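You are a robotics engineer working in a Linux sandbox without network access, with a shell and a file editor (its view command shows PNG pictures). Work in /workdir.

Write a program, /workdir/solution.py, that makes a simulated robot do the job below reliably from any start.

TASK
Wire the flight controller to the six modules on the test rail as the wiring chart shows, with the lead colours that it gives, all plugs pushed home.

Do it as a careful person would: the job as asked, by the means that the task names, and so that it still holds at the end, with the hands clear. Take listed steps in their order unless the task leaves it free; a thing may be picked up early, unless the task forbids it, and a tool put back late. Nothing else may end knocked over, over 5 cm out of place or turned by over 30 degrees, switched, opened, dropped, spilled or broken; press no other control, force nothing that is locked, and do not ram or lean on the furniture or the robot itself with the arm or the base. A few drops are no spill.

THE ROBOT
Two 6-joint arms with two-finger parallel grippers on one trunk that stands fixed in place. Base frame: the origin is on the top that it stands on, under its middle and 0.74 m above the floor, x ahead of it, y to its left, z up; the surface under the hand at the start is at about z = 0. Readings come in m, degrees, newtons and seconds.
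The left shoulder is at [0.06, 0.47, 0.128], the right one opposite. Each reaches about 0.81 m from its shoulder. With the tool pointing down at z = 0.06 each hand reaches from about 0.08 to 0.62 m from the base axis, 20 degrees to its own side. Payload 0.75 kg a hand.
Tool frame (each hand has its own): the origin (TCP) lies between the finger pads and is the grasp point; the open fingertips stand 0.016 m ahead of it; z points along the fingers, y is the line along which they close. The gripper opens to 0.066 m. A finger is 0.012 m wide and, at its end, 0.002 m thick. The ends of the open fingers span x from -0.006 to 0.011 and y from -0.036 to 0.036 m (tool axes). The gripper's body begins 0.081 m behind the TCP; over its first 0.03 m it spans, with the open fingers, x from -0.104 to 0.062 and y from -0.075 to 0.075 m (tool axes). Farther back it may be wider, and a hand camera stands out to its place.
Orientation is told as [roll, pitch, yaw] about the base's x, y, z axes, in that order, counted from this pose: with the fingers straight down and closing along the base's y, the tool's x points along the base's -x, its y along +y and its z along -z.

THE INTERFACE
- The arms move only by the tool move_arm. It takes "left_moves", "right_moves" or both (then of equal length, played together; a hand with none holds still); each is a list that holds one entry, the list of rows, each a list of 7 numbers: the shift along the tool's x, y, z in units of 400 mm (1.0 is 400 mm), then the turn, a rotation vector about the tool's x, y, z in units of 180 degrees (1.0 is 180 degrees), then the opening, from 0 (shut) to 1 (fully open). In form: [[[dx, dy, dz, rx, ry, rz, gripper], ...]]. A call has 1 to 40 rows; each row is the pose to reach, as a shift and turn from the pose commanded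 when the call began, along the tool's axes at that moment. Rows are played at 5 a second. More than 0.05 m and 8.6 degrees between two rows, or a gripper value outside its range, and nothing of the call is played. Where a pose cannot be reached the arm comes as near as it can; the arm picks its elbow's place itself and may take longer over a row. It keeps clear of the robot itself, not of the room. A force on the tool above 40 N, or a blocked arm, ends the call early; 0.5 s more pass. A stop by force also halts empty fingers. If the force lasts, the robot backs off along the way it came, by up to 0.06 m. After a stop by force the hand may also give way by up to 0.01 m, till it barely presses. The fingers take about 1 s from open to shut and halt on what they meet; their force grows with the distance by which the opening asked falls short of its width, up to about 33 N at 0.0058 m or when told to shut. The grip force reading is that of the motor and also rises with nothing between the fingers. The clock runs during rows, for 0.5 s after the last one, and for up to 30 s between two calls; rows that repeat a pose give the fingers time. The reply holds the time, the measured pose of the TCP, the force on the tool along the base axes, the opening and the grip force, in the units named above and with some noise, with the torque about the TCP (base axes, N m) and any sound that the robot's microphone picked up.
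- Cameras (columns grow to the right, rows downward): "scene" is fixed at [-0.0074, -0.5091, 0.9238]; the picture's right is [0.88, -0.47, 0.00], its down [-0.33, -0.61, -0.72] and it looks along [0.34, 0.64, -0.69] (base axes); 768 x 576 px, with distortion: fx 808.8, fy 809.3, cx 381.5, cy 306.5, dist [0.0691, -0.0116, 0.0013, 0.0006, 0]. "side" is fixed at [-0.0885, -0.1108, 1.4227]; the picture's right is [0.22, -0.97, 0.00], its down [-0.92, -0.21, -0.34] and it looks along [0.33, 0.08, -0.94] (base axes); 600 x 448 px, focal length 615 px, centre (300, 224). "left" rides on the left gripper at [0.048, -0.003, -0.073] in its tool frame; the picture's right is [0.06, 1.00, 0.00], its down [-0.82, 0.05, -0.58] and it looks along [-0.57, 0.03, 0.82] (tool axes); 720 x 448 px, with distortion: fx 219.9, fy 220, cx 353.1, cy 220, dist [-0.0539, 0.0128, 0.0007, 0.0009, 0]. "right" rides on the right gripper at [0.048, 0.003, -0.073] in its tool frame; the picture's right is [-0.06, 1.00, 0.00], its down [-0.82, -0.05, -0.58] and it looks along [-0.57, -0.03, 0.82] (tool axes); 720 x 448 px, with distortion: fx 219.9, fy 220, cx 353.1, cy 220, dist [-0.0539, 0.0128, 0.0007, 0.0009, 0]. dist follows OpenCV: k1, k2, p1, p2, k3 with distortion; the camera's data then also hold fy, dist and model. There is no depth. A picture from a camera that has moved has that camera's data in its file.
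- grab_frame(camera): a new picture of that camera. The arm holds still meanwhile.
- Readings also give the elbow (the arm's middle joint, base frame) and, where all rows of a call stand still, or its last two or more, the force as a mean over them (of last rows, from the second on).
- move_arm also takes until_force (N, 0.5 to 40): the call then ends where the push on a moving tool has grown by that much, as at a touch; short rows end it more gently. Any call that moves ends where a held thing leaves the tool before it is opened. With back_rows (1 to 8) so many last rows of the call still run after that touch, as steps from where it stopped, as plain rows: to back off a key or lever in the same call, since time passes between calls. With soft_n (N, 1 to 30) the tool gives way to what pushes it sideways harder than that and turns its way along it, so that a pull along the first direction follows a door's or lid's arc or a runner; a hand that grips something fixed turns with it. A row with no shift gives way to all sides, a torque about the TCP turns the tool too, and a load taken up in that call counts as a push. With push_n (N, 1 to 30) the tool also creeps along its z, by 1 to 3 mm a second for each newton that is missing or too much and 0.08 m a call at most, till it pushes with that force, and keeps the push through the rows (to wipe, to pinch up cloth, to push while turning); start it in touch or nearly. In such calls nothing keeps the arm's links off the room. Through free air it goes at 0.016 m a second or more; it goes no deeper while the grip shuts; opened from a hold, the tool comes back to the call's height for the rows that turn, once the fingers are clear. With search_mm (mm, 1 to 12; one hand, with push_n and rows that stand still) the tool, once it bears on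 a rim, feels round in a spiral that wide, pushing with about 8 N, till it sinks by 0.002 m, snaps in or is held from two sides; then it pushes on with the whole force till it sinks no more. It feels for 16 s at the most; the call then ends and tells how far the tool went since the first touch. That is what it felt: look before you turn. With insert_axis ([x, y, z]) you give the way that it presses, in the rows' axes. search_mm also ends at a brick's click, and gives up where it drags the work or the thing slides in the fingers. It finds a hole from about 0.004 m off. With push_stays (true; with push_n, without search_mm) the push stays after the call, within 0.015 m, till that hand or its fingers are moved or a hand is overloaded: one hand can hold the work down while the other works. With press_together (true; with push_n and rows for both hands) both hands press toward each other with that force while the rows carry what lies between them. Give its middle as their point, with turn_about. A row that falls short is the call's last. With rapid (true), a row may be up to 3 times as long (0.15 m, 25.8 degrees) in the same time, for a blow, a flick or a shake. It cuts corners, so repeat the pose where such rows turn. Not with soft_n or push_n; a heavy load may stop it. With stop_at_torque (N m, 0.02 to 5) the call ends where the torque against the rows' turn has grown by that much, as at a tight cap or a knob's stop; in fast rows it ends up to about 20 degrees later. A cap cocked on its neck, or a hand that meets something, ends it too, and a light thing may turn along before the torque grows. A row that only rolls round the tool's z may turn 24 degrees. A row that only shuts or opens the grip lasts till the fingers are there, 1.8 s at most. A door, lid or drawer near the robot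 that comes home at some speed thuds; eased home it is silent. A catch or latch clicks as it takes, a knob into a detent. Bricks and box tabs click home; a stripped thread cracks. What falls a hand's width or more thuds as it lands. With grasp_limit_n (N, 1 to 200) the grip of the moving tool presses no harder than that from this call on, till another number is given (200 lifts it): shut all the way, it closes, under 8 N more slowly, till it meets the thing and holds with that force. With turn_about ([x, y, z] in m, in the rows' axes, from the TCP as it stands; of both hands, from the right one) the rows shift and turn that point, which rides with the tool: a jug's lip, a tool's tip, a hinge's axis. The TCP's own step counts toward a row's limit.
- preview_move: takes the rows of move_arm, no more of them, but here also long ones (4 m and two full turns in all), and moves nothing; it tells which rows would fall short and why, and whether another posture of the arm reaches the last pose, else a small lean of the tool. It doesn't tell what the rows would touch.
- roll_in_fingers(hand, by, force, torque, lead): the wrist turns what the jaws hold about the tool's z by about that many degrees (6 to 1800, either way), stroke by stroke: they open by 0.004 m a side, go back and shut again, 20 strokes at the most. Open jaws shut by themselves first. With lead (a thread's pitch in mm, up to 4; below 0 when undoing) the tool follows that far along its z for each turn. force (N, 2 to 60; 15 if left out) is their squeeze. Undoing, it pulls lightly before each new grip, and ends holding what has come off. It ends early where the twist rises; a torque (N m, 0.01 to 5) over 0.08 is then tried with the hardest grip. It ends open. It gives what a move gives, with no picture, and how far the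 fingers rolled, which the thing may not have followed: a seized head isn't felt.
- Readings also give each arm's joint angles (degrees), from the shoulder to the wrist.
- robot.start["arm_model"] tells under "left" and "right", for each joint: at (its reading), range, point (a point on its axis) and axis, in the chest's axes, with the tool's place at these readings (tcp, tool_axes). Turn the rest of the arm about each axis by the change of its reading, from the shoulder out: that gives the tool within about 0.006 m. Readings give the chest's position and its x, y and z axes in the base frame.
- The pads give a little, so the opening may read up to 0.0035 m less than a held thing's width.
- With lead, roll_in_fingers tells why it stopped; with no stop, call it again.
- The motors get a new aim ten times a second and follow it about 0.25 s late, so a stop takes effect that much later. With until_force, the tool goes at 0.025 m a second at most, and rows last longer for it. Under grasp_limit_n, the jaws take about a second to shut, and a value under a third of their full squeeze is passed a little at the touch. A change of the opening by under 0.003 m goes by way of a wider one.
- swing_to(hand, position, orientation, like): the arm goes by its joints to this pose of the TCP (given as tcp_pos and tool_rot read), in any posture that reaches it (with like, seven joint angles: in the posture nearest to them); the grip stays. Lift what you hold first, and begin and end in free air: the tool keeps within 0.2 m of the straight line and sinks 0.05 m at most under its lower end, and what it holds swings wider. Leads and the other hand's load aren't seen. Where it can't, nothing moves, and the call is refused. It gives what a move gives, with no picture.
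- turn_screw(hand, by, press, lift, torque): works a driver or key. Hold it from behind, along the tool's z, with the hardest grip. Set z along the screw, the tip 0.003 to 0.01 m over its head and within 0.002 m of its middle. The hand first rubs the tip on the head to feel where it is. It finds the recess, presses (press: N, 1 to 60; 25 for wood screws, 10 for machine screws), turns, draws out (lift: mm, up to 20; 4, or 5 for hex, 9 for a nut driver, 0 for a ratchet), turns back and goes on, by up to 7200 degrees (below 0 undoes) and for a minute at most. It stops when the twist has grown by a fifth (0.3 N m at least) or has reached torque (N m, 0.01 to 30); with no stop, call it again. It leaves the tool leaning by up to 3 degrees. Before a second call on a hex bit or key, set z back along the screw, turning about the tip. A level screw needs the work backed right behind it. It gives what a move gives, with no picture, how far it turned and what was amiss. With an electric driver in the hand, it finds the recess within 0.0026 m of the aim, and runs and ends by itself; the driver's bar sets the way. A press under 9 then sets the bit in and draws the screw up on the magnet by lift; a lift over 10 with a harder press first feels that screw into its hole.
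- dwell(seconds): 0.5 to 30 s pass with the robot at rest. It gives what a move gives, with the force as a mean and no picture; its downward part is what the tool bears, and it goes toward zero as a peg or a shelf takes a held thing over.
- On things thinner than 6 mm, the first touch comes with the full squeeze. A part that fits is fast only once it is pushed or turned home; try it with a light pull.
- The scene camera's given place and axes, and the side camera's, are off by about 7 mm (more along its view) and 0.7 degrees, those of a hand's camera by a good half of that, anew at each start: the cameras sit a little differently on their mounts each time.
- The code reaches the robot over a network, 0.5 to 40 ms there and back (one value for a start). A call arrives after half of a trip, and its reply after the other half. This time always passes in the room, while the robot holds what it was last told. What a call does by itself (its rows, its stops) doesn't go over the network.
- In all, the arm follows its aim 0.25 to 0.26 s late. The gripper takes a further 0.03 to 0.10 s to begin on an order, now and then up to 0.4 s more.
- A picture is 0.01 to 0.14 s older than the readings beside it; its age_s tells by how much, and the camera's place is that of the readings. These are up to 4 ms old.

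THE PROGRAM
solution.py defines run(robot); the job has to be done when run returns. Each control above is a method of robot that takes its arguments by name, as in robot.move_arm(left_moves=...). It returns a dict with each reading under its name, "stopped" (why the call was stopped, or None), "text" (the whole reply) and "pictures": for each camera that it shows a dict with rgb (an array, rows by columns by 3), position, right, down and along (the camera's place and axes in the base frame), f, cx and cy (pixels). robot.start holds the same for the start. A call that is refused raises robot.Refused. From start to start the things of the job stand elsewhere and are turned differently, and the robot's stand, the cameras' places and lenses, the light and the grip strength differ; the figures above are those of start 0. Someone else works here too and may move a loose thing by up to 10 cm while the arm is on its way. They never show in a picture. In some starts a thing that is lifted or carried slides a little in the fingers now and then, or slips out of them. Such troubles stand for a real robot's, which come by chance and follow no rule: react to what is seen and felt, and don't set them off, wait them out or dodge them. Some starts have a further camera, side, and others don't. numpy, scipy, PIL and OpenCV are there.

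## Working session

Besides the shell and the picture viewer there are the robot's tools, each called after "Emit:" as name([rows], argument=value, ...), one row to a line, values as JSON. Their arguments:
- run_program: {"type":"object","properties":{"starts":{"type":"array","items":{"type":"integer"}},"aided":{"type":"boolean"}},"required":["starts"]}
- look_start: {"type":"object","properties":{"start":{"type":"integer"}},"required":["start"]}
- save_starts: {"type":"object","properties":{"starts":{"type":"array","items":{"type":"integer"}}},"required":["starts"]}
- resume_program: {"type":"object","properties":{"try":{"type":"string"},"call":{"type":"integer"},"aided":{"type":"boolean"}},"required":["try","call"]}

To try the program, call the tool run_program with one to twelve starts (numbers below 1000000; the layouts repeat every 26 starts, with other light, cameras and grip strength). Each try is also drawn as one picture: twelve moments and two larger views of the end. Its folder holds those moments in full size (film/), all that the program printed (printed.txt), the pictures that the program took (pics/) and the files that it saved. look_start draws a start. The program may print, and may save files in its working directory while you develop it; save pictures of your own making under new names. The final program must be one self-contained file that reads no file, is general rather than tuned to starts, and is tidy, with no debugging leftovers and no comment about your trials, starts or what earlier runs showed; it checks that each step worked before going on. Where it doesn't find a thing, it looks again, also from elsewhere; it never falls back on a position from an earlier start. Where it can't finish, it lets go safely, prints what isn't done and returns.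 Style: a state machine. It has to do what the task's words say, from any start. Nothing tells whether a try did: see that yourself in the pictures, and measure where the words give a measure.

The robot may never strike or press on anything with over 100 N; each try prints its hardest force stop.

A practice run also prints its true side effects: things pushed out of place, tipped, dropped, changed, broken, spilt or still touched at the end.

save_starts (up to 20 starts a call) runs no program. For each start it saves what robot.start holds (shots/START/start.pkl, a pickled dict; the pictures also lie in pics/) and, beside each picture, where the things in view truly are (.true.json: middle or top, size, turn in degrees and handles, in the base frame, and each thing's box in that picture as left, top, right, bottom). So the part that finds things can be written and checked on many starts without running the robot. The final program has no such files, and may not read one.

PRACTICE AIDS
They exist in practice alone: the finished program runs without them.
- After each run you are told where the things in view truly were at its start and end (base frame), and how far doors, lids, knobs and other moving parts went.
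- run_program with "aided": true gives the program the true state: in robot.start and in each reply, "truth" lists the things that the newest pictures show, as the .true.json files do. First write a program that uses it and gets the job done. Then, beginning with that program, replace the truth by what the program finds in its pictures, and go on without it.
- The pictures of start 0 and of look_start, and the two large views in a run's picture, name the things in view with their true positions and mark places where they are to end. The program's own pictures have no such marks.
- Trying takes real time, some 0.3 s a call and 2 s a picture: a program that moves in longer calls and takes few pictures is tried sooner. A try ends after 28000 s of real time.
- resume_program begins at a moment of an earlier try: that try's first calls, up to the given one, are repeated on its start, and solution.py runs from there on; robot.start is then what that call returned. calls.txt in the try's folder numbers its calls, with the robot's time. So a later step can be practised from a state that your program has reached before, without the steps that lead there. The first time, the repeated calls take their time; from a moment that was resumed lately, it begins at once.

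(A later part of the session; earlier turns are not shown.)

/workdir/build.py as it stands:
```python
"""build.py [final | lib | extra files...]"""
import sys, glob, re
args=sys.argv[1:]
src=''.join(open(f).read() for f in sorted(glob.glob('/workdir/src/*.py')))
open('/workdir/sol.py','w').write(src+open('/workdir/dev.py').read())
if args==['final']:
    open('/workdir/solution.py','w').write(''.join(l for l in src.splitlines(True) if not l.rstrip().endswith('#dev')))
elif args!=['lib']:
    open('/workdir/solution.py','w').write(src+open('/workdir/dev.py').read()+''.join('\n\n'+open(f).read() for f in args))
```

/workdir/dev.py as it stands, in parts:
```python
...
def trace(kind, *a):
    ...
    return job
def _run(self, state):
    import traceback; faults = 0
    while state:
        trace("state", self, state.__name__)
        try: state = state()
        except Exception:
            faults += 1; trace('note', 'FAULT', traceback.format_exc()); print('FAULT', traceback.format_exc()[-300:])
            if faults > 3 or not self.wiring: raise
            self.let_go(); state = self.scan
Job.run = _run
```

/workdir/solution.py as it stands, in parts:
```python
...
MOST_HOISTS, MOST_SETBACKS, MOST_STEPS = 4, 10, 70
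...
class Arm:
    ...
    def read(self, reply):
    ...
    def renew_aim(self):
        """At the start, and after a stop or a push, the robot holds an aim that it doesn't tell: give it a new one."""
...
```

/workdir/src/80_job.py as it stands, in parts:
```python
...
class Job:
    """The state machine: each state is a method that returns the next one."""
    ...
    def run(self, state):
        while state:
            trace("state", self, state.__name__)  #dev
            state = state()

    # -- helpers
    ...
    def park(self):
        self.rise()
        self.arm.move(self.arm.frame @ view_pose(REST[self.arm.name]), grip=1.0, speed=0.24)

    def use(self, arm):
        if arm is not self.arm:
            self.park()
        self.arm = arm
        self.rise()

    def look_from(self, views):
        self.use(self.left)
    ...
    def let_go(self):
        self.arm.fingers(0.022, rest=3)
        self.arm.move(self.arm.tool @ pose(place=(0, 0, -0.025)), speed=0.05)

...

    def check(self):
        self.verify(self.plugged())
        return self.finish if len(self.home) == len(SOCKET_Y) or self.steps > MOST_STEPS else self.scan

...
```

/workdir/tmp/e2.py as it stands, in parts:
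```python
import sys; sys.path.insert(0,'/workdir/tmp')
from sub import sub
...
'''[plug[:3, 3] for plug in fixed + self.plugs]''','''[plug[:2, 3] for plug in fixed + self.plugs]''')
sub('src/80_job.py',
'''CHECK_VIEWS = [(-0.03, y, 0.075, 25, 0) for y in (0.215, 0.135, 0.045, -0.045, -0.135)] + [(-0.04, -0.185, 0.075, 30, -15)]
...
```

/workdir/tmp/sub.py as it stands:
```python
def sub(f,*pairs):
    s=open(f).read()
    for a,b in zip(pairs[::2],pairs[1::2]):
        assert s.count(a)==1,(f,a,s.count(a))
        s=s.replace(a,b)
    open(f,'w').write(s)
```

```bash
cd /workdir && grep -l FAULT runs/02*/log.txt; cat > tmp/e3.py <<'EOF'
import sys; sys.path.insert(0,'/workdir/tmp')
from sub import sub
sub('src/80_job.py',
'''        while state:
            trace("state", self, state.__name__)  #dev
            state = state()
''',
'''        faults = 0
        while state:
            trace("state", self, state.__name__)  #dev
            try:
                state = state()
            except Exception as fault:
                print(f"The step '{state.__name__}' broke off: {fault!r}")
                trace("note", "FAULT", __import__("traceback").format_exc())  #dev
                faults += 1
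                self.steps += MOST_STEPS * (faults > 3)
                state = self.recover if faults < 6 else self.report
''',
'''    def check(self):
''',
'''    def recover(self):
        """After a refused move or another fault."""
        self.arm.renew_aim()
        self.let_go()
        return self.scan if self.wiring else self.finish

    def check(self):
''',
'''        self.park()
        missing =''','''        self.park()
        return self.report

    def report(self):
        missing =''')
s=open('dev.py').read(); open('dev.py','w').write(s[:s.index('def _run(self, state)')])
EOF
python3 tmp/e3.py; cat > tmp/x1.py <<'EOF'


_insert = Job.insert
def insert(self):
    n = len(self.home)
    state = _insert(self)
    if int(abs(self.left.zero[1]) * 1e4) % 3 == 0 and len(self.home) > n and len(self.home) == 4 and not hasattr(self, 'tested'):
        self.tested = True
        trace("note", "TEST forget", self.step.socket)
        self.home.discard(self.step.socket)
    return state
Job.insert = insert
EOF
python3 build.py tmp/x1.py; python3 -c "import ast;ast.parse(open('solution.py').read())"
```

```text
(no output)
```

Emit:
run_program(starts=[104,105,106,107,108,109,110,111,112,113,114,115])

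```text
start 104: the program ran to its end; ended at 1557 s after 1182 calls; force stops 0; side effects: none; picture: runs/023_start104/film.png
truly, at the start (base frame, m): blue signal lead middle [0.308, 0.17, 0.005]; blue signal plug middle [0.389, 0.229, 0.005], turned -71.0 degrees; blue signal plug middle [0.399, 0.214, 0.005], turned -52.0 degrees; yellow signal lead middle [0.479, -0.048, 0.023]; yellow signal plug middle [0.564, -0.054, 0.005], turned -130.0 degrees; yellow signal plug middle [0.562, -0.094, 0.006], turned -132.0 degrees; green signal lead middle [0.342, 0.481, 0.002]; green signal plug middle [0.439, 0.444, 0.005], turned -123.0 degrees; green signal plug middle [0.415, 0.407, 0.005], turned -123.0 degrees; white signal lead middle [0.222, 0.163, 0.003]; white signal plug middle [0.31, 0.024, 0.005], turned -155.0 degrees; white signal plug middle [0.07, 0.225, 0.005], turned 67.0 degrees; orange signal lead middle [0.337, 0.281, 0.002]; orange signal plug middle [0.431, 0.303, 0.005], turned -76.0 degrees; orange signal plug middle [0.442, 0.26, 0.005], turned -76.0 degrees; red signal lead middle [0.337, 0.14, 0.003]
truly, at the end (base frame, m): blue signal lead middle [0.4, 0.293, 0.014]; blue signal plug middle [0.462, 0.437, 0.022], turned -90.0 degrees; blue signal plug middle [0.462, 0.148, 0.022], turned -90.0 degrees; yellow signal lead middle [0.378, 0.29, 0.025]; yellow signal plug middle [0.462, 0.382, 0.022], turned -90.0 degrees; yellow signal plug middle [0.462, 0.235, 0.022], turned -90.0 degrees; green signal lead middle [0.367, 0.252, 0.011]; green signal plug middle [0.462, 0.327, 0.022], turned -90.0 degrees; green signal plug middle [0.462, 0.177, 0.022], turned -90.0 degrees; white signal lead middle [0.376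, 0.155, 0.011]; white signal plug middle [0.462, 0.057, 0.022], turned 90.0 degrees; white signal plug middle [0.462, 0.264, 0.022], turned 91.0 degrees; orange signal lead middle [0.368, 0.075, 0.008]; orange signal plug middle [0.462, 0.119, 0.022], turned -90.0 degrees; orange signal plug middle [0.462, 0.002, 0.021], turned -90.0 degrees; red signal lead middle [0.391, 0.063, 0.016]
orange lead: its plug didn't go in
red lead: its plug lies on its side or under a cable
red lead: the fingers didn't get its cable alone
red lead: the fingers didn't get its plug squarely
red lead: its plug lies on its side or under a cable
red lead: the fingers didn't get its cable alone
red lead: the fingers didn't get its cable alone
red lead: the fingers didn't get its cable alone
red lead: the fingers didn't get its cable alone
red lead: a plug is no longer home
red lead: the fingers didn't get its plug squarely
All six leads are wired.

start 105: the program ran to its end; ended at 1954 s after 1447 calls; force stops 0; side effects: none; picture: runs/023_start105/film.png
truly, at the start (base frame, m): blue signal lead middle [0.277, 0.226, 0.002]; blue signal plug middle [0.376, 0.254, 0.005], turned -86.0 degrees; blue signal plug middle [0.379, 0.211, 0.005], turned -86.0 degrees; yellow signal lead middle [0.319, -0.086, 0.002]; yellow signal plug middle [0.407, -0.031, 0.005], turned -70.0 degrees; yellow signal plug middle [0.422, -0.072, 0.005], turned -70.0 degrees; green signal lead middle [0.253, 0.37, 0.003]; green signal plug middle [0.333, 0.437, 0.005], turned -65.0 degrees; green signal plug middle [0.352, 0.399, 0.005], turned -64.0 degrees; white signal lead middle [0.346, 0.111, 0.003]; white signal plug middle [0.443, 0.073, 0.005], turned -124.0 degrees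; white signal plug middle [0.419, 0.037, 0.005], turned -124.0 degrees; orange signal lead middle [0.313, 0.365, 0.002]; orange signal plug middle [0.418, 0.378, 0.005], turned -95.0 degrees; orange signal plug middle [0.41, 0.334, 0.005], turned -94.0 degrees; red signal lead middle [0.316, 0.161, 0.003]
truly, at the end (base frame, m): blue signal lead middle [0.4, 0.292, 0.015]; blue signal plug middle [0.462, 0.437, 0.022], turned -90.0 degrees; blue signal plug middle [0.462, 0.148, 0.022], turned -90.0 degrees; yellow signal lead middle [0.367, 0.303, 0.014]; yellow signal plug middle [0.462, 0.382, 0.022], turned -90.0 degrees; yellow signal plug middle [0.462, 0.235, 0.022], turned -90.0 degrees; green signal lead middle [0.368, 0.253, 0.011]; green signal plug middle [0.462, 0.327, 0.022], turned -90.0 degrees; green signal plug middle [0.462, 0.177, 0.022], turned -90.0 degrees; white signal lead middle [0.375, 0.162, 0.009]; white signal plug middle [0.462, 0.264, 0.022], turned -90.0 degrees; white signal plug middle [0.462, 0.058, 0.022], turned -91.0 degrees; orange signal lead middle [0.364, 0.065, 0.01]; orange signal plug middle [0.462, 0.119, 0.022], turned -90.0 degrees; orange signal plug middle [0.462, 0.002, 0.022], turned -90.0 degrees; red signal lead middle [0.389, 0.076, 0.01]
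red lead: its plug didn't go in
yellow lead: the fingers didn't get its cable alone
yellow lead: the fingers didn't get its cable alone
yellow lead: the fingers didn't get its cable alone
yellow lead: the fingers didn't get its cable alone
yellow lead: the fingers didn't get its cable alone
yellow lead: the fingers didn't get its cable alone
yellow lead: the fingers didn't get its cable alone
yellow lead: the fingers didn't get its cable alone
yellow lead: the fingers didn't get its cable alone
yellow lead: the fingers didn't get its cable alone
yellow lead: its cable isn't where it was
yellow lead: the fingers didn't get its cable alone
yellow lead: the fingers didn't get its cable alone
yellow lead: the fingers didn't get its cable alone
yellow lead: the fingers didn't get its cable alone
yellow lead: the fingers didn't get its cable alone
All six leads are wired.

start 106: the program ran to its end; ended at 1050 s after 763 calls; force stops 0; side effects: none; picture: runs/023_start106/film.png
truly, at the start (base frame, m): blue signal lead middle [0.274, 0.251, 0.002]; blue signal plug middle [0.377, 0.24, 0.005], turned -108.0 degrees; blue signal plug middle [0.363, 0.198, 0.005], turned -109.0 degrees; yellow signal lead middle [0.323, -0.09, 0.002]; yellow signal plug middle [0.423, -0.061, 0.005], turned -86.0 degrees; yellow signal plug middle [0.425, -0.105, 0.005], turned -86.0 degrees; green signal lead middle [0.34, 0.504, 0.002]; green signal plug middle [0.441, 0.483, 0.005], turned -114.0 degrees; green signal plug middle [0.424, 0.443, 0.005], turned -114.0 degrees; white signal lead middle [0.208, 0.177, 0.002]; white signal plug middle [0.311, 0.193, 0.005], turned -94.0 degrees; white signal plug middle [0.308, 0.149, 0.005], turned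 -94.0 degrees; orange signal lead middle [0.227, 0.294, 0.003]; orange signal plug middle [0.32, 0.332, 0.005], turned -79.0 degrees; orange signal plug middle [0.332, 0.296, 0.005], turned -82.0 degrees; red signal lead middle [0.336, 0.114, 0.002]
truly, at the end (base frame, m): blue signal lead middle [0.4, 0.293, 0.016]; blue signal plug middle [0.462, 0.437, 0.022], turned -90.0 degrees; blue signal plug middle [0.462, 0.148, 0.023], turned -90.0 degrees; yellow signal lead middle [0.368, 0.304, 0.01]; yellow signal plug middle [0.462, 0.382, 0.022], turned -90.0 degrees; yellow signal plug middle [0.462, 0.235, 0.022], turned -90.0 degrees; green signal lead middle [0.367, 0.25, 0.014]; green signal plug middle [0.462, 0.327, 0.022], turned -90.0 degrees; green signal plug middle [0.462, 0.177, 0.022], turned -90.0 degrees; white signal lead middle [0.376, 0.162, 0.01]; white signal plug middle [0.462, 0.264, 0.022], turned -90.0 degrees; white signal plug middle [0.462, 0.057, 0.022], turned -90.0 degrees; orange signal lead middle [0.364, 0.061, 0.008]; orange signal plug middle [0.462, 0.119, 0.022], turned -89.0 degrees; orange signal plug middle [0.462, 0.002, 0.021], turned -90.0 degrees; red signal lead middle [0.388, 0.077, 0.013]
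white lead: its plug didn't go in
All six leads are wired.

start 107: the program ran to its end; ended at 1209 s after 887 calls; force stops 0; side effects: none; picture: runs/023_start107/film.png
truly, at the start (base frame, m): blue signal lead middle [0.345, 0.241, 0.002]; blue signal plug middle [0.449, 0.245, 0.005], turned -100.0 degrees; blue signal plug middle [0.441, 0.202, 0.005], turned -100.0 degrees; yellow signal lead middle [0.328, 0.001, 0.002]; yellow signal plug middle [0.431, -0.009, 0.005], turned -108.0 degrees; yellow signal plug middle [0.418, -0.051, 0.005], turned -108.0 degrees; green signal lead middle [0.275, 0.463, 0.002]; green signal plug middle [0.376, 0.444, 0.005], turned -113.0 degrees; green signal plug middle [0.359, 0.403, 0.005], turned -113.0 degrees; white signal lead middle [0.304, 0.096, 0.002]; white signal plug middle [0.406, 0.08, 0.005], turned -111.0 degrees; white signal plug middle [0.391, 0.039, 0.005], turned -111.0 degrees; orange signal lead middle [0.349, 0.36, 0.002]; orange signal plug middle [0.451, 0.342, 0.005], turned -112.0 degrees; orange signal plug middle [0.434, 0.302, 0.005], turned -112.0 degrees; red signal lead middle [0.263, 0.187, 0.003]
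truly, at the end (base frame, m): blue signal lead middle [0.4, 0.292, 0.016]; blue signal plug middle [0.462, 0.437, 0.022], turned -90.0 degrees; blue signal plug middle [0.462, 0.149, 0.023], turned -91.0 degrees; yellow signal lead middle [0.367, 0.308, 0.011]; yellow signal plug middle [0.462, 0.382, 0.022], turned -90.0 degrees; yellow signal plug middle [0.462, 0.235, 0.023], turned -90.0 degrees; green signal lead middle [0.367, 0.257, 0.011]; green signal plug middle [0.462, 0.327, 0.022], turned -90.0 degrees; green signal plug middle [0.462, 0.177, 0.022], turned -90.0 degrees; white signal lead middle [0.376, 0.16, 0.009]; white signal plug middle [0.462, 0.264, 0.022], turned -90.0 degrees; white signal plug middle [0.462, 0.057, 0.022], turned -90.0 degrees; orange signal lead middle [0.374, 0.062, 0.012]; orange signal plug middle [0.462, 0.002, 0.022], turned -90.0 degrees; orange signal plug middle [0.462, 0.119, 0.022], turned -90.0 degrees; red signal lead middle [0.389, 0.077, 0.01]
yellow lead: the fingers didn't get its cable alone
yellow lead: the fingers didn't get its cable alone
yellow lead: the fingers didn't get its cable alone
yellow lead: the fingers didn't get its cable alone
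All six leads are wired.

start 108: the program ran to its end; ended at 1061 s after 766 calls; force stops 0; side effects: none; picture: runs/023_start108/film.png
truly, at the start (base frame, m): blue signal lead middle [0.274, 0.227, 0.003]; blue signal plug middle [0.364, 0.278, 0.005], turned -72.0 degrees; blue signal plug middle [0.378, 0.236, 0.005], turned -72.0 degrees; yellow signal lead middle [0.282, -0.062, 0.002]; yellow signal plug middle [0.362, 0.003, 0.005], turned -64.0 degrees; yellow signal plug middle [0.382, -0.034, 0.005], turned -62.0 degrees; green signal lead middle [0.311, 0.429, 0.002]; green signal plug middle [0.415, 0.439, 0.005], turned -97.0 degrees; green signal plug middle [0.409, 0.395, 0.005], turned -97.0 degrees; white signal lead middle [0.338, 0.035, 0.002]; white signal plug middle [0.436, 0.07, 0.005], turned -82.0 degrees; white signal plug middle [0.442, 0.027, 0.005], turned -82.0 degrees; orange signal lead middle [0.341, 0.335, 0.002]; orange signal plug middle [0.445, 0.328, 0.005], turned -106.0 degrees; orange signal plug middle [0.432, 0.285, 0.005], turned -106.0 degrees; red signal lead middle [0.331, 0.202, 0.002]
truly, at the end (base frame, m): blue signal lead middle [0.401, 0.292, 0.011]; blue signal plug middle [0.462, 0.437, 0.022], turned -90.0 degrees; blue signal plug middle [0.462, 0.148, 0.022], turned -90.0 degrees; yellow signal lead middle [0.367, 0.305, 0.011]; yellow signal plug middle [0.462, 0.382, 0.022], turned -90.0 degrees; yellow signal plug middle [0.462, 0.235, 0.022], turned -90.0 degrees; green signal lead middle [0.367, 0.25, 0.012]; green signal plug middle [0.462, 0.177, 0.022], turned 90.0 degrees; green signal plug middle [0.462, 0.327, 0.022], turned 90.0 degrees; white signal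 lead middle [0.377, 0.159, 0.011]; white signal plug middle [0.462, 0.264, 0.022], turned -90.0 degrees; white signal plug middle [0.462, 0.057, 0.021], turned -90.0 degrees; orange signal lead middle [0.379, 0.08, 0.024]; orange signal plug middle [0.462, 0.119, 0.022], turned -90.0 degrees; orange signal plug middle [0.462, 0.002, 0.022], turned -90.0 degrees; red signal lead middle [0.389, 0.078, 0.038]
red lead: the fingers didn't get its cable alone
All six leads are wired.

start 109: the program ran to its end; ended at 1141 s after 869 calls; force stops 0; side effects: none; picture: runs/023_start109/film.png
truly, at the start (base frame, m): blue signal lead middle [0.29, 0.254, 0.002]; blue signal plug middle [0.394, 0.254, 0.005], turned -102.0 degrees; blue signal plug middle [0.385, 0.211, 0.005], turned -102.0 degrees; yellow signal lead middle [0.271, -0.023, 0.002]; yellow signal plug middle [0.374, -0.04, 0.005], turned -112.0 degrees; yellow signal plug middle [0.357, -0.081, 0.005], turned -112.0 degrees; green signal lead middle [0.285, 0.442, 0.003]; green signal plug middle [0.384, 0.468, 0.005], turned -82.0 degrees; green signal plug middle [0.387, 0.428, 0.005], turned -86.0 degrees; white signal lead middle [0.29, 0.062, 0.002]; white signal plug middle [0.393, 0.067, 0.005], turned -99.0 degrees; white signal plug middle [0.386, 0.024, 0.005], turned -99.0 degrees; orange signal lead middle [0.342, 0.384, 0.002]; orange signal plug middle [0.445, 0.377, 0.005], turned -106.0 degrees; orange signal plug middle [0.434, 0.334, 0.005], turned -106.0 degrees; red signal lead middle [0.346, 0.17, 0.002]
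truly, at the end (base frame, m): blue signal lead middle [0.401, 0.292, 0.011]; blue signal plug middle [0.462, 0.437, 0.022], turned -90.0 degrees; blue signal plug middle [0.462, 0.148, 0.022], turned -90.0 degrees; yellow signal lead middle [0.367, 0.307, 0.01]; yellow signal plug middle [0.462, 0.382, 0.022], turned -90.0 degrees; yellow signal plug middle [0.462, 0.235, 0.022], turned -90.0 degrees; green signal lead middle [0.367, 0.248, 0.012]; green signal plug middle [0.462, 0.327, 0.022], turned -90.0 degrees; green signal plug middle [0.462, 0.177, 0.022], turned -90.0 degrees; white signal lead middle [0.376, 0.159, 0.009]; white signal plug middle [0.462, 0.264, 0.022], turned -90.0 degrees; white signal plug middle [0.462, 0.057, 0.021], turned -91.0 degrees; orange signal lead middle [0.365, 0.063, 0.009]; orange signal plug middle [0.462, 0.119, 0.022], turned -90.0 degrees; orange signal plug middle [0.462, 0.002, 0.022], turned -90.0 degrees; red signal lead middle [0.389, 0.074, 0.013]
yellow lead: the fingers didn't get its cable alone
All six leads are wired.

start 110: the program ran to its end; ended at 2172 s after 1690 calls; force stops 0; side effects: none; picture: runs/023_start110/film.png
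truly, at the start (base frame, m): blue signal lead middle [0.322, 0.267, 0.002]; blue signal plug middle [0.426, 0.264, 0.005], turned -104.0 degrees; blue signal plug middle [0.415, 0.221, 0.005], turned -104.0 degrees; yellow signal lead middle [0.34, -0.063, 0.002]; yellow signal plug middle [0.438, -0.031, 0.005], turned -84.0 degrees; yellow signal plug middle [0.443, -0.075, 0.005], turned -84.0 degrees; green signal lead middle [0.258, 0.356, 0.003]; green signal plug middle [0.333, 0.427, 0.005], turned -59.0 degrees; green signal plug middle [0.356, 0.389, 0.005], turned -59.0 degrees; white signal lead middle [0.285, 0.099, 0.004]; white signal plug middle [0.386, 0.069, 0.005], turned -120.0 degrees; white signal plug middle [0.361, 0.029, 0.005], turned -117.0 degrees; orange signal lead middle [0.329, 0.335, 0.002]; orange signal plug middle [0.433, 0.345, 0.005], turned -97.0 degrees; orange signal plug middle [0.427, 0.301, 0.005], turned -97.0 degrees; red signal lead middle [0.3, 0.105, 0.003]
truly, at the end (base frame, m): blue signal lead middle [0.4, 0.29, 0.016]; blue signal plug middle [0.462, 0.437, 0.022], turned -90.0 degrees; blue signal plug middle [0.462, 0.148, 0.022], turned -90.0 degrees; yellow signal lead middle [0.367, 0.306, 0.009]; yellow signal plug middle [0.462, 0.382, 0.021], turned -90.0 degrees; yellow signal plug middle [0.462, 0.235, 0.022], turned -90.0 degrees; green signal lead middle [0.367, 0.254, 0.009]; green signal plug middle [0.462, 0.327, 0.022], turned -90.0 degrees; green signal plug middle [0.462, 0.177, 0.022], turned -90.0 degrees; white signal lead middle [0.377, 0.162, 0.008]; white signal plug middle [0.462, 0.264, 0.022], turned -90.0 degrees; white signal plug middle [0.462, 0.057, 0.022], turned -91.0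 degrees; orange signal lead middle [0.364, 0.062, 0.01]; orange signal plug middle [0.462, 0.119, 0.022], turned -90.0 degrees; orange signal plug middle [0.462, 0.002, 0.022], turned -90.0 degrees; red signal lead middle [0.388, 0.077, 0.01]
yellow lead: the fingers didn't get its cable alone
yellow lead: the fingers didn't get its cable alone
yellow lead: the fingers didn't get its cable alone
green lead: the fingers didn't get its cable alone
green lead: the fingers didn't get its cable alone
green lead: the fingers didn't get its cable alone
green lead: the fingers didn't get its cable alone
blue lead: its cable isn't where it was
blue lead: its cable isn't where it was
blue lead: its cable isn't where it was
blue lead: the fingers didn't get its cable alone
blue lead: the fingers didn't get down beside its plug
blue lead: the fingers didn't get down beside its plug
blue lead: the fingers didn't get down beside its plug
blue lead: the fingers didn't get down beside its plug
blue lead: the fingers didn't get down beside its plug
blue lead: the fingers didn't get its cable alone
yellow lead: the fingers didn't get down beside its plug
yellow lead: the fingers didn't get down beside its plug
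yellow lead: the fingers didn't get down beside its plug
yellow lead: its plug didn't go in
All six leads are wired.

start 111: the program ran to its end; ended at 1262 s after 894 calls; force stops 0; side effects: none; picture: runs/023_start111/film.png
truly, at the start (base frame, m): blue signal lead middle [0.315, 0.255, 0.002]; blue signal plug middle [0.418, 0.267, 0.005], turned -96.0 degrees; blue signal plug middle [0.413, 0.223, 0.005], turned -96.0 degrees; yellow signal lead middle [0.331, -0.032, 0.004]; yellow signal plug middle [0.433, -0.05, 0.005], turned -113.0 degrees; yellow signal plug middle [0.416, -0.092, 0.005], turned -111.0 degrees; green signal lead middle [0.311, 0.426, 0.002]; green signal plug middle [0.405, 0.471, 0.005], turned -76.0 degrees; green signal plug middle [0.415, 0.428, 0.005], turned -76.0 degrees; white signal lead middle [0.343, -0.013, 0.004]; white signal plug middle [0.429, 0.049, 0.005], turned -67.0 degrees; white signal plug middle [0.443, 0.006, 0.005], turned -65.0 degrees; orange signal lead middle [0.244, 0.345, 0.002]; orange signal plug middle [0.346, 0.327, 0.005], turned -111.0 degrees; orange signal plug middle [0.333, 0.297, 0.005], turned -105.0 degrees; red signal lead middle [0.333, 0.13, 0.002]
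truly, at the end (base frame, m): blue signal lead middle [0.401, 0.292, 0.01]; blue signal plug middle [0.462, 0.437, 0.022], turned -90.0 degrees; blue signal plug middle [0.462, 0.148, 0.022], turned -90.0 degrees; yellow signal lead middle [0.367, 0.307, 0.013]; yellow signal plug middle [0.462, 0.235, 0.022], turned 90.0 degrees; yellow signal plug middle [0.462, 0.382, 0.022], turned 90.0 degrees; green signal lead middle [0.367, 0.252, 0.01]; green signal plug middle [0.462, 0.327, 0.022], turned -90.0 degrees; green signal plug middle [0.462, 0.177, 0.022], turned -90.0 degrees; white signal lead middle [0.377, 0.159, 0.01]; white signal plug middle [0.462, 0.057, 0.022], turned 90.0 degrees; white signal plug middle [0.462, 0.264, 0.022], turned 90.0 degrees; orange signal lead middle [0.365, 0.051, 0.013]; orange signal plug middle [0.462, 0.119, 0.023], turned -90.0 degrees; orange signal plug middle [0.462, 0.002, 0.022], turned -90.0 degrees; red signal lead middle [0.388, 0.077, 0.011]
white lead: the fingers didn't get its cable alone
white lead: the fingers didn't get its cable alone
All six leads are wired.

start 112: the program ran to its end; ended at 164 s after 71 calls; force stops 0; side effects: none; picture: runs/023_start112/film.png
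truly, at the start (base frame, m): blue signal lead middle [0.331, 0.249, 0.002]; blue signal plug middle [0.434, 0.263, 0.005], turned -95.0 degrees; blue signal plug middle [0.43, 0.219, 0.005], turned -95.0 degrees; yellow signal lead middle [0.26, 0.008, 0.002]; yellow signal plug middle [0.363, 0.013, 0.005], turned -100.0 degrees; yellow signal plug middle [0.356, -0.03, 0.005], turned -100.0 degrees; green signal lead middle [0.322, 0.46, 0.002]; green signal plug middle [0.425, 0.45, 0.005], turned -108.0 degrees; green signal plug middle [0.411, 0.409, 0.005], turned -108.0 degrees; white signal lead middle [0.338, 0.038, 0.002]; white signal plug middle [0.424, 0.052, 0.005], turned -66.0 degrees; white signal plug middle [0.442, 0.012, 0.005], turned -66.0 degrees; orange signal lead middle [0.217, 0.267, 0.003]; orange signal plug middle [0.319, 0.285, 0.005], turned -92.0 degrees; orange signal plug middle [0.317, 0.241, 0.005], turned -92.0 degrees; red signal lead middle [0.262, 0.135, 0.002]
truly, at the end (base frame, m): blue signal lead middle [0.331, 0.249, 0.002]; blue signal plug middle [0.434, 0.263, 0.005], turned -95.0 degrees; blue signal plug middle [0.43, 0.219, 0.005], turned -95.0 degrees; yellow signal lead middle [0.26, 0.008, 0.002]; yellow signal plug middle [0.363, 0.013, 0.005], turned -100.0 degrees; yellow signal plug middle [0.356, -0.03, 0.005], turned -100.0 degrees; green signal lead middle [0.322, 0.46, 0.002]; green signal plug middle [0.425, 0.45, 0.005], turned -108.0 degrees; green signal plug middle [0.411, 0.409, 0.005], turned -108.0 degrees; white signal lead middle [0.338, 0.038, 0.002]; white signal plug middle [0.424, 0.052, 0.005], turned -66.0 degrees; white signal plug middle [0.442, 0.012, 0.005], turned -66.0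 degrees; orange signal lead middle [0.217, 0.267, 0.003]; orange signal plug middle [0.319, 0.285, 0.005], turned -92.0 degrees; orange signal plug middle [0.317, 0.241, 0.005], turned -92.0 degrees; red signal lead middle [0.262, 0.135, 0.002]
The right hand's camera doesn't find the rail.
Not wired: the white, yellow, orange, red, green, blue lead(s).

start 113: the program ran to its end; ended at 1088 s after 829 calls; force stops 0; side effects: none; picture: runs/023_start113/film.png
truly, at the start (base frame, m): blue signal lead middle [0.333, 0.233, 0.002]; blue signal plug middle [0.432, 0.266, 0.005], turned -84.0 degrees; blue signal plug middle [0.436, 0.222, 0.005], turned -84.0 degrees; yellow signal lead middle [0.355, -0.085, 0.002]; yellow signal plug middle [0.431, -0.014, 0.005], turned -59.0 degrees; yellow signal plug middle [0.454, -0.052, 0.005], turned -59.0 degrees; green signal lead middle [0.263, 0.368, 0.002]; green signal plug middle [0.343, 0.434, 0.005], turned -63.0 degrees; green signal plug middle [0.363, 0.395, 0.005], turned -63.0 degrees; white signal lead middle [0.343, 0.082, 0.002]; white signal plug middle [0.446, 0.081, 0.005], turned -103.0 degrees; white signal plug middle [0.436, 0.039, 0.005], turned -103.0 degrees; orange signal lead middle [0.334, 0.416, 0.006]; orange signal plug middle [0.433, 0.399, 0.005], turned -109.0 degrees; orange signal plug middle [0.419, 0.357, 0.005], turned -109.0 degrees; red signal lead middle [0.297, 0.144, 0.002]
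truly, at the end (base frame, m): blue signal lead middle [0.401, 0.292, 0.011]; blue signal plug middle [0.462, 0.437, 0.022], turned -90.0 degrees; blue signal plug middle [0.462, 0.148, 0.022], turned -90.0 degrees; yellow signal lead middle [0.367, 0.309, 0.011]; yellow signal plug middle [0.462, 0.382, 0.022], turned -90.0 degrees; yellow signal plug middle [0.462, 0.235, 0.022], turned -90.0 degrees; green signal lead middle [0.367, 0.253, 0.01]; green signal plug middle [0.462, 0.327, 0.022], turned -90.0 degrees; green signal plug middle [0.462, 0.177, 0.022], turned -90.0 degrees; white signal lead middle [0.377, 0.161, 0.008]; white signal plug middle [0.462, 0.264, 0.022], turned -90.0 degrees; white signal plug middle [0.462, 0.057, 0.022], turned -90.0 degrees; orange signal lead middle [0.364, 0.065, 0.013]; orange signal plug middle [0.462, 0.119, 0.022], turned -90.0 degrees; orange signal plug middle [0.462, 0.002, 0.022], turned -90.0 degrees; red signal lead middle [0.389, 0.076, 0.01]
All six leads are wired.

start 114: the program ran to its end; ended at 1149 s after 866 calls; force stops 0; side effects: none; picture: runs/023_start114/film.png
truly, at the start (base frame, m): blue signal lead middle [0.344, 0.248, 0.002]; blue signal plug middle [0.448, 0.247, 0.005], turned -103.0 degrees; blue signal plug middle [0.438, 0.204, 0.005], turned -103.0 degrees; yellow signal lead middle [0.284, 0.0, 0.002]; yellow signal plug middle [0.382, -0.033, 0.005], turned -121.0 degrees; yellow signal plug middle [0.36, -0.07, 0.005], turned -121.0 degrees; green signal lead middle [0.336, 0.455, 0.002]; green signal plug middle [0.438, 0.474, 0.005], turned -92.0 degrees; green signal plug middle [0.436, 0.43, 0.005], turned -92.0 degrees; white signal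 lead middle [0.222, 0.151, 0.002]; white signal plug middle [0.325, 0.146, 0.005], turned -105.0 degrees; white signal plug middle [0.314, 0.104, 0.005], turned -105.0 degrees; orange signal lead middle [0.301, 0.328, 0.002]; orange signal plug middle [0.405, 0.328, 0.005], turned -102.0 degrees; orange signal plug middle [0.396, 0.285, 0.005], turned -102.0 degrees; red signal lead middle [0.345, 0.094, 0.004]
truly, at the end (base frame, m): blue signal lead middle [0.399, 0.292, 0.017]; blue signal plug middle [0.462, 0.437, 0.022], turned -90.0 degrees; blue signal plug middle [0.462, 0.148, 0.022], turned -90.0 degrees; yellow signal lead middle [0.367, 0.307, 0.01]; yellow signal plug middle [0.462, 0.382, 0.022], turned -90.0 degrees; yellow signal plug middle [0.462, 0.235, 0.022], turned -90.0 degrees; green signal lead middle [0.367, 0.252, 0.011]; green signal plug middle [0.462, 0.327, 0.022], turned -90.0 degrees; green signal plug middle [0.462, 0.177, 0.022], turned -90.0 degrees; white signal lead middle [0.376, 0.161, 0.009]; white signal plug middle [0.462, 0.264, 0.022], turned -90.0 degrees; white signal plug middle [0.462, 0.057, 0.022], turned -90.0 degrees; orange signal lead middle [0.364, 0.062, 0.01]; orange signal plug middle [0.462, 0.119, 0.022], turned -90.0 degrees; orange signal plug middle [0.462, 0.002, 0.021], turned -90.0 degrees; red signal lead middle [0.388, 0.076, 0.01]
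orange lead: the fingers didn't get its cable alone
blue lead: the fingers didn't get its cable alone
blue lead: the fingers didn't get its cable alone
All six leads are wired.

start 115: the program ran to its end; ended at 1054 s after 784 calls; force stops 0; side effects: none; picture: runs/023_start115/film.png
truly, at the start (base frame, m): blue signal lead middle [0.335, 0.292, 0.002]; blue signal plug middle [0.435, 0.264, 0.005], turned -118.0 degrees; blue signal plug middle [0.414, 0.226, 0.005], turned -118.0 degrees; yellow signal lead middle [0.206, 0.011, 0.003]; yellow signal plug middle [0.309, 0.006, 0.005], turned -105.0 degrees; yellow signal plug middle [0.298, -0.037, 0.005], turned -105.0 degrees; green signal lead middle [0.254, 0.447, 0.002]; green signal plug middle [0.357, 0.436, 0.005], turned -108.0 degrees; green signal plug middle [0.343, 0.395, 0.005], turned -108.0 degrees; white signal lead middle [0.248, 0.046, 0.003]; white signal plug middle [0.342, 0.09, 0.005], turned -77.0 degrees; white signal plug middle [0.352, 0.047, 0.005], turned -78.0 degrees; orange signal lead middle [0.336, 0.359, 0.003]; orange signal plug middle [0.439, 0.383, 0.005], turned -94.0 degrees; orange signal plug middle [0.436, 0.339, 0.005], turned -94.0 degrees; red signal lead middle [0.255, 0.221, 0.002]
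truly, at the end (base frame, m): blue signal lead middle [0.399, 0.292, 0.02]; blue signal plug middle [0.462, 0.437, 0.022], turned -90.0 degrees; blue signal plug middle [0.462, 0.148, 0.022], turned -90.0 degrees; yellow signal lead middle [0.367, 0.307, 0.01]; yellow signal plug middle [0.462, 0.382, 0.022], turned -90.0 degrees; yellow signal plug middle [0.462, 0.235, 0.022], turned -90.0 degrees; green signal lead middle [0.367, 0.257, 0.013]; green signal plug middle [0.462, 0.327, 0.023], turned -90.0 degrees; green signal plug middle [0.462, 0.177, 0.023], turned -90.0 degrees; white signal lead middle [0.376, 0.16, 0.009]; white signal plug middle [0.462, 0.264, 0.022], turned -90.0 degrees; white signal plug middle [0.462, 0.057, 0.022], turned -90.0 degrees; orange signal lead middle [0.365, 0.057, 0.01]; orange signal plug middle [0.462, 0.119, 0.022], turned -90.0 degrees; orange signal plug middle [0.462, 0.002, 0.023], turned -90.0 degrees; red signal lead middle [0.389, 0.077, 0.011]
All six leads are wired.
```

```bash
cd /workdir; grep -v " mv \| pic " runs/023_start112/log.txt | cut -c1-200; for s in 104 105 106 107 108 109 110 111 113 114 115; do echo $s $(grep -m2 "# controller" runs/023_start$s/log.txt | awk '{printf "%.2f ", $3}') $(grep -c "# controller" runs/023_start$s/log.txt) $(grep "TEST\|# END" runs/023_start$s/log.txt); done; sed -n 40,119p src/50_rail.py; cat src/40_calibrate.py
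```

```text
== survey call 0 t 0
# calibrate right 7 pics 524 obs med 0.146 dq [ 0.   -0.08  0.2   0.88 -0.58 -0.51  0.19  0.21  0.14] [-0.8 -1.1  3.1]
# controller 0.6078884601593018 [ 0.48536269  0.20536072 -0.014     ]
# view missed (-0.06, -0.13, 0.09, 25, 30)
# view missed (-0.04, -0.17, 0.075, 25, 10)
# calibrate right 11 pics 835 obs med 0.170 dq [ 0.   -0.11  0.21  0.9  -0.62 -0.59  0.18  0.22  0.16] [-0.8 -1.   3.4]
# calibrate right 18 pics 2270 obs med 0.167 dq [ 0.   -0.1   0.17  0.88 -0.57 -0.53  0.19  0.24  0.15] [-0.9 -1.1  3.4]
# controller 0.6025975346565247 [ 0.48593868  0.20612121 -0.014     ]
# view missed (-0.06, -0.13, 0.09, 25, 30)
# view missed (-0.04, -0.17, 0.075, 25, 10)
# calibrate right 22 pics 2607 obs med 0.181 dq [ 0.   -0.15  0.14  0.88 -0.55 -0.59  0.19  0.22  0.19] [-0.8 -1.1  3.4]
# calibrate right 29 pics 4268 obs med 0.183 dq [ 0.   -0.09  0.2   0.88 -0.58 -0.61  0.16  0.21  0.21] [-0.8 -1.4  3.6]
# controller 0.5909770131111145 [ 0.48140063  0.20432    -0.011     ]
# view missed (-0.06, -0.13, 0.09, 25, 30)
# view missed (-0.04, -0.17, 0.075, 25, 10)
# calibrate right 33 pics 4845 obs med 0.186 dq [ 0.   -0.1   0.18  0.88 -0.58 -0.67  0.17  0.17  0.26] [-0.8 -1.3  3.4]
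# rail right 127 seen 9 near 9 good rms [0.23 0.23] frame [0.468  0.1302 0.0485 0.6052 0.7486 0.0671]
== finish call 70 t 503
== report call 71 t 519
# END 0 {} {}
104 0.59 0.83 2 # END 37 {'orange': 1, 'white': 1, 'red': 8, 'blue': 1, 'green': 1, 'yellow': 1} {'orange': 1, 'red': 9}
105 0.57 0.83 2 # TEST forget 2 # END 66 {'yellow': 2} {'yellow': 2}
106 0.68 0.84 2 # END 20 {'orange': 1, 'yellow': 1, 'red': 1, 'blue': 1, 'green': 2} {'white': 1}
107 0.83 0.84 2 # TEST forget 2 # END 27 {'blue': 1, 'red': 1, 'yellow': 4, 'orange': 1, 'green': 2} {'yellow': 4}
108 0.67 0.84 2 # END 22 {'orange': 2, 'green': 1, 'red': 2, 'white': 1, 'yellow': 2} {'red': 1}
109 0.67 0.84 2 # END 23 {'white': 1, 'blue': 1, 'red': 1, 'yellow': 2, 'orange': 1, 'green': 2} {'yellow': 1}
110 0.73 0.83 2 # END 66 {} {}
111 0.71 0.81 2 # END 27 {'red': 1, 'green': 2, 'orange': 3, 'white': 3, 'yellow': 2} {'white': 2}
113 0.68 0.86 2 # TEST forget 2 # END 22 {'blue': 1, 'red': 1, 'white': 1, 'yellow': 2, 'orange': 1, 'green': 2} {}
114 0.69 0.83 2 # END 26 {'white': 1, 'blue': 3, 'yellow': 2, 'orange': 2, 'green': 1} {'orange': 1, 'blue': 2}
115 0.67 0.81 2 # END 21 {'white': 1, 'yellow': 1, 'red': 1, 'blue': 2, 'orange': 1, 'green': 2} {}
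        for ahead in np.arange(0.06, 0.34, 0.005):
            frame = pose(euler(0, 0, yaw), (x0, y0, 0)) @ pose(place=(ahead, 0, 0))
            points = apply(frame, grid((0, 0.25, SOCKET_Z + 0.043), (0, -size, 0), (0, 0, -size), 500, 71))
            scores = cv2.matchTemplate(picture.sample(pale, points), face, cv2.TM_CCOEFF_NORMED)
            _, score, _, (column, row) = cv2.minMaxLoc(scores)
            if score > best[0]:
                best = score, pose(frame[:3, :3], points[row + 23, column + 87] - [0, 0, SOCKET_Z])
    return best


def sight_sockets(picture):
    """The points of the rail's face where something shows that looks like a socket."""
    size, eye = 0.0004, picture.pose[:3, 3]
    pattern = socket_pattern(size, 0.0002)
    points = grid((0, eye[1] + 0.16, SOCKET_Z + 0.04), (0, -size, 0), (0, 0, -size), 800, 200)
    where = picture.project(points)
    scores = cv2.matchTemplate(read_at(paleness(picture), where), pattern, cv2.TM_CCOEFF_NORMED)
    hidden = (read_at(picture.clear, where) < 0.99).astype(np.float32)
    hidden = cv2.matchTemplate(hidden, np.ones_like(pattern), cv2.TM_CCORR) > 0.5
    peaks = (scores > 0.55) & (scores >= cv2.dilate(scores, np.ones((15, 15)))) & ~hidden
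    marks = []
    for row, column in np.argwhere(peaks[1:-1, 1:-1]) + 1:
        offset = [0, vertex(*scores[row, column - 1:column + 2]), vertex(*scores[row - 1:row + 2, column])]
        marks.append(points[row + pattern.shape[0] // 2, column + pattern.shape[1] // 2] - size * np.array(offset))
    return [mark for mark in marks if -eye[0] / ((mark - eye) ** 2).sum() > 2.6]


def set_frame(arm, frame):
    arm.frame = frame
    for picture in arm.survey:
        picture.refresh()


def on_face(eyes, marks, change):
    """Where the rays from eyes through marks meet the rail's face after a change of the frame."""
    start, ray = apply(change, eyes), (marks - eyes) @ change[:3, :3].T
    return (start - ray * start[:, :1] / ray[:, :1])[:, 1:]


def vote_on_rail(eyes, marks):
    """The change of the frame that brings the most marks onto sockets."""
    best, cell = (0, np.eye(4)), 0.0015
    for yaw, ahead in itertools.product(np.arange(-9, 9.1, 0.5), np.arange(-0.03, 0.031, 0.003)):
        change = pose(euler(0, 0, yaw), marks.mean(0) + (ahead, 0, 0)) @ pose(place=-marks.mean(0))
        y, z = on_face(eyes, marks, change).T
        votes, by_y, by_z = np.histogram2d((SOCKET_Y - y[:, None]).ravel(), np.repeat(SOCKET_Z - z, len(SOCKET_Y)),
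                                           (np.arange(-0.075, 0.075, cell), np.arange(-0.015, 0.015, cell)))
        _, count, _, (column, row) = cv2.minMaxLoc(cv2.GaussianBlur(votes, (0, 0), 1.2))
        if count > best[0]:
            best = count, shifted(change, (0, by_y[row] + cell / 2, by_z[column] + cell / 2))
    return best[1]


def fit_rail(arm):
    """Move the arm's frame till the sockets in its survey pictures lie where the rail has them. True if they do."""
    foot = arm.points[0] * [1, 1, 0]
    for reach in (None, 0.004, 0.002):
        sightings = [(picture.pose[:3, 3], mark) for picture in arm.survey for mark in sight_sockets(picture)]
        if len(sightings) < 8:
            return False
        eyes, marks = np.array(sightings).transpose(1, 0, 2)
        if reach is None:
            set_frame(arm, vote_on_rail(eyes, marks) @ arm.frame)
            continue
        sockets = np.c_[SOCKET_Y[np.abs(marks[:, 1:2] - SOCKET_Y).argmin(1)], np.full(len(marks), SOCKET_Z)]
        near = np.linalg.norm(marks[:, 1:] - sockets, axis=1) < 1.5 * reach
        if near.sum() < 8:
            return False
        eyes, marks, sockets = eyes[near], marks[near], sockets[near]
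        fineness = -eyes[:, :1] / ((marks - eyes) ** 2).sum(1)[:, None] / 0.002

        def misses(step):
            change = nudged(np.eye(4), step)
            return np.r_[((on_face(eyes, marks, change) - sockets) * fineness).ravel(), apply(change @ arm.frame, foot)[2] / 0.001]

        fit = least_squares(misses, np.zeros(6), loss="cauchy", f_scale=reach / 0.002, x_scale=0.001)
        set_frame(arm, nudged(np.eye(4), fit.x) @ arm.frame)
    good = np.hypot(*fit.fun[:-1].reshape(-1, 2).T) < 2
    trace("note", f"rail {arm.name} {len(near)} seen {len(good)} near {good.sum()} good rms {fit.fun[:-1].reshape(-1, 2)[good].std(0).round(2)} frame {difference(inverse(arm.frame), np.eye(4)).round(4)}")  #dev
    return good.sum() >= 10 and len(set(sockets[good, 0])) >= 4


# --------------------------------------------------------------------------- self-calibration

def features_of(picture):
    if picture.features is None:
        mask = cv2.erode((picture.clear > 0).astype(np.uint8), np.ones((11, 11)))
        sift = cv2.SIFT_create(contrastThreshold=0.02, enable_precise_upscale=True)
        keys, words = sift.detectAndCompute(cv2.cvtColor(picture.rgb, cv2.COLOR_RGB2GRAY), mask)
        small = [k for k, key in enumerate(keys) if key.size < 9]
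        picture.features = (np.array([keys[k].pt for k in small]), words[small]) if len(small) > 2 else ([], [])
    return picture.features


def feature_tracks(pictures, poses):
    """Features seen in three pictures or more: for each sighting its picture, its track and its pixel."""
    found = [features_of(picture) for picture in pictures]
    first = np.cumsum([0] + [len(pixels) for pixels, _ in found])
    usable = [i for i, (pixels, _) in enumerate(found) if len(pixels)]
    rays = {i: pictures[i].rays(found[i][0]) @ poses[i][:3, :3].T for i in usable}
    links = [(0, 0)]
    for i, j in itertools.combinations(usable, 2):
        for best, second in cv2.BFMatcher().knnMatch(found[i][1], found[j][1], 2):
            if best.distance < 0.72 * second.distance:
                normal = np.cross(poses[j][:3, 3] - poses[i][:3, 3], rays[i][best.queryIdx])
                if abs(normal @ rays[j][best.trainIdx]) < 0.06 * np.linalg.norm(normal):
                    links.append((first[i] + best.queryIdx, first[j] + best.trainIdx))
    graph = coo_matrix((np.ones(len(links)), np.array(links).T), shape=(first[-1] + 1,) * 2)
    track = connected_components(graph, directed=False)[1][:-1]
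    shot = np.repeat(np.arange(len(pictures)), np.diff(first))
    counts = np.zeros((len(track) + 1, len(pictures)), int)
    np.add.at(counts, (track, shot), 1)
    keep = ((counts.sum(1) >= 3) & (counts.max(1) == 1))[track]
    pixels = np.concatenate([np.reshape(pixels, (-1, 2)) for pixels, _ in found])
    return shot[keep], np.unique(track[keep], return_inverse=True)[1], pixels[keep]


def summed(index, values):
    total = np.zeros((index.max() + 1,) + values.shape[1:])
    np.add.at(total, index, values)
    return total


def calibrate(arm):
    """Bundle adjustment of the survey pictures: finds the joints' offsets and how the camera sits on the hand.

    Leaves the points that it found in arm.room (base frame). False if the pictures don't bear it out."""
    pictures, errors = arm.survey, arm.errors.copy()

    def poses_with(values):
        return np.array([picture.pose_with(values) for picture in pictures])

    def misses(poses, points):
        seen = np.einsum("nji,nj->ni", poses[shot, :3, :3], points[track] - poses[shot, :3, 3])
        return pictures[0].pixels(seen) - pixels

    poses = poses_with(errors)
    shot, track, pixels = feature_tracks(pictures, poses)
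    if len(shot) < 150:
        return False
    rays = np.einsum("nij,nj->ni", poses[shot, :3, :3], pictures[0].rays(pixels))
    across = np.eye(3) - rays[:, :, None] * rays[:, None, :]
    points = np.linalg.solve(summed(track, across) + 1e-9 * np.eye(3), summed(track, across @ poses[shot, :3, 3:]))[..., 0]
    far = np.linalg.norm(points[track] - poses[shot, :3, 3], axis=1)
    wild = summed(track, (np.linalg.norm(misses(poses, points), axis=1) > 18) | (far > 0.8) | (far < 0.03)) > 0
    keep = ~wild[track]
    if keep.sum() < 150:
        return False
    shot, track, pixels, points = shot[keep], (np.cumsum(~wild) - 1)[track[keep]], pixels[keep], points[~wild]

    for step in range(18):
        miss = misses(poses, points)
        weight = 4 / (1 + (miss ** 2).sum(1) / max(0.3, 5 * 0.75 ** step) ** 2)
        by_error = np.stack([misses(poses_with(errors + d), points) - miss for d in 1e-6 * np.eye(12)], -1) / 1e-6
        by_point = np.stack([misses(poses, points + d) - miss for d in 1e-6 * np.eye(3)], -1) / 1e-6
        weighted = (by_point * weight[:, None, None]).transpose(0, 2, 1)
        own = np.linalg.inv(summed(track, weighted @ by_point) + 10 * np.eye(3))
        mixed, pull = summed(track, weighted @ by_error), summed(track, weighted @ miss[..., None])
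        normal = (np.einsum("n,nai,naj->ij", weight, by_error, by_error) + np.diag(ERROR_SPREAD ** -2.0)
                  - np.einsum("pai,paj->ij", mixed, own @ mixed))
        slope = (np.einsum("n,nai,na->i", weight, by_error, miss) + errors / ERROR_SPREAD ** 2
                 - np.einsum("pai,pa->i", mixed, (own @ pull)[..., 0]))
        change = -np.linalg.solve(normal, slope)
        errors, points = errors + change, points - (own @ (pull + mixed @ change[:, None]))[..., 0]
        poses = poses_with(errors)

    miss = np.linalg.norm(misses(poses, points), axis=1)
    trace("note", f"calibrate {arm.name} {len(pictures)} pics {len(miss)} obs med {np.median(miss):.3f} dq {np.degrees(errors[:9]).round(2)} {(errors[9:]*1000).round(1)}")  #dev
    if np.median(miss) > 0.6:
        return False
    arm.errors, arm.room = errors, points[summed(track, miss > 1) == 0]
    for picture in pictures:
        picture.refresh()
    return True
```

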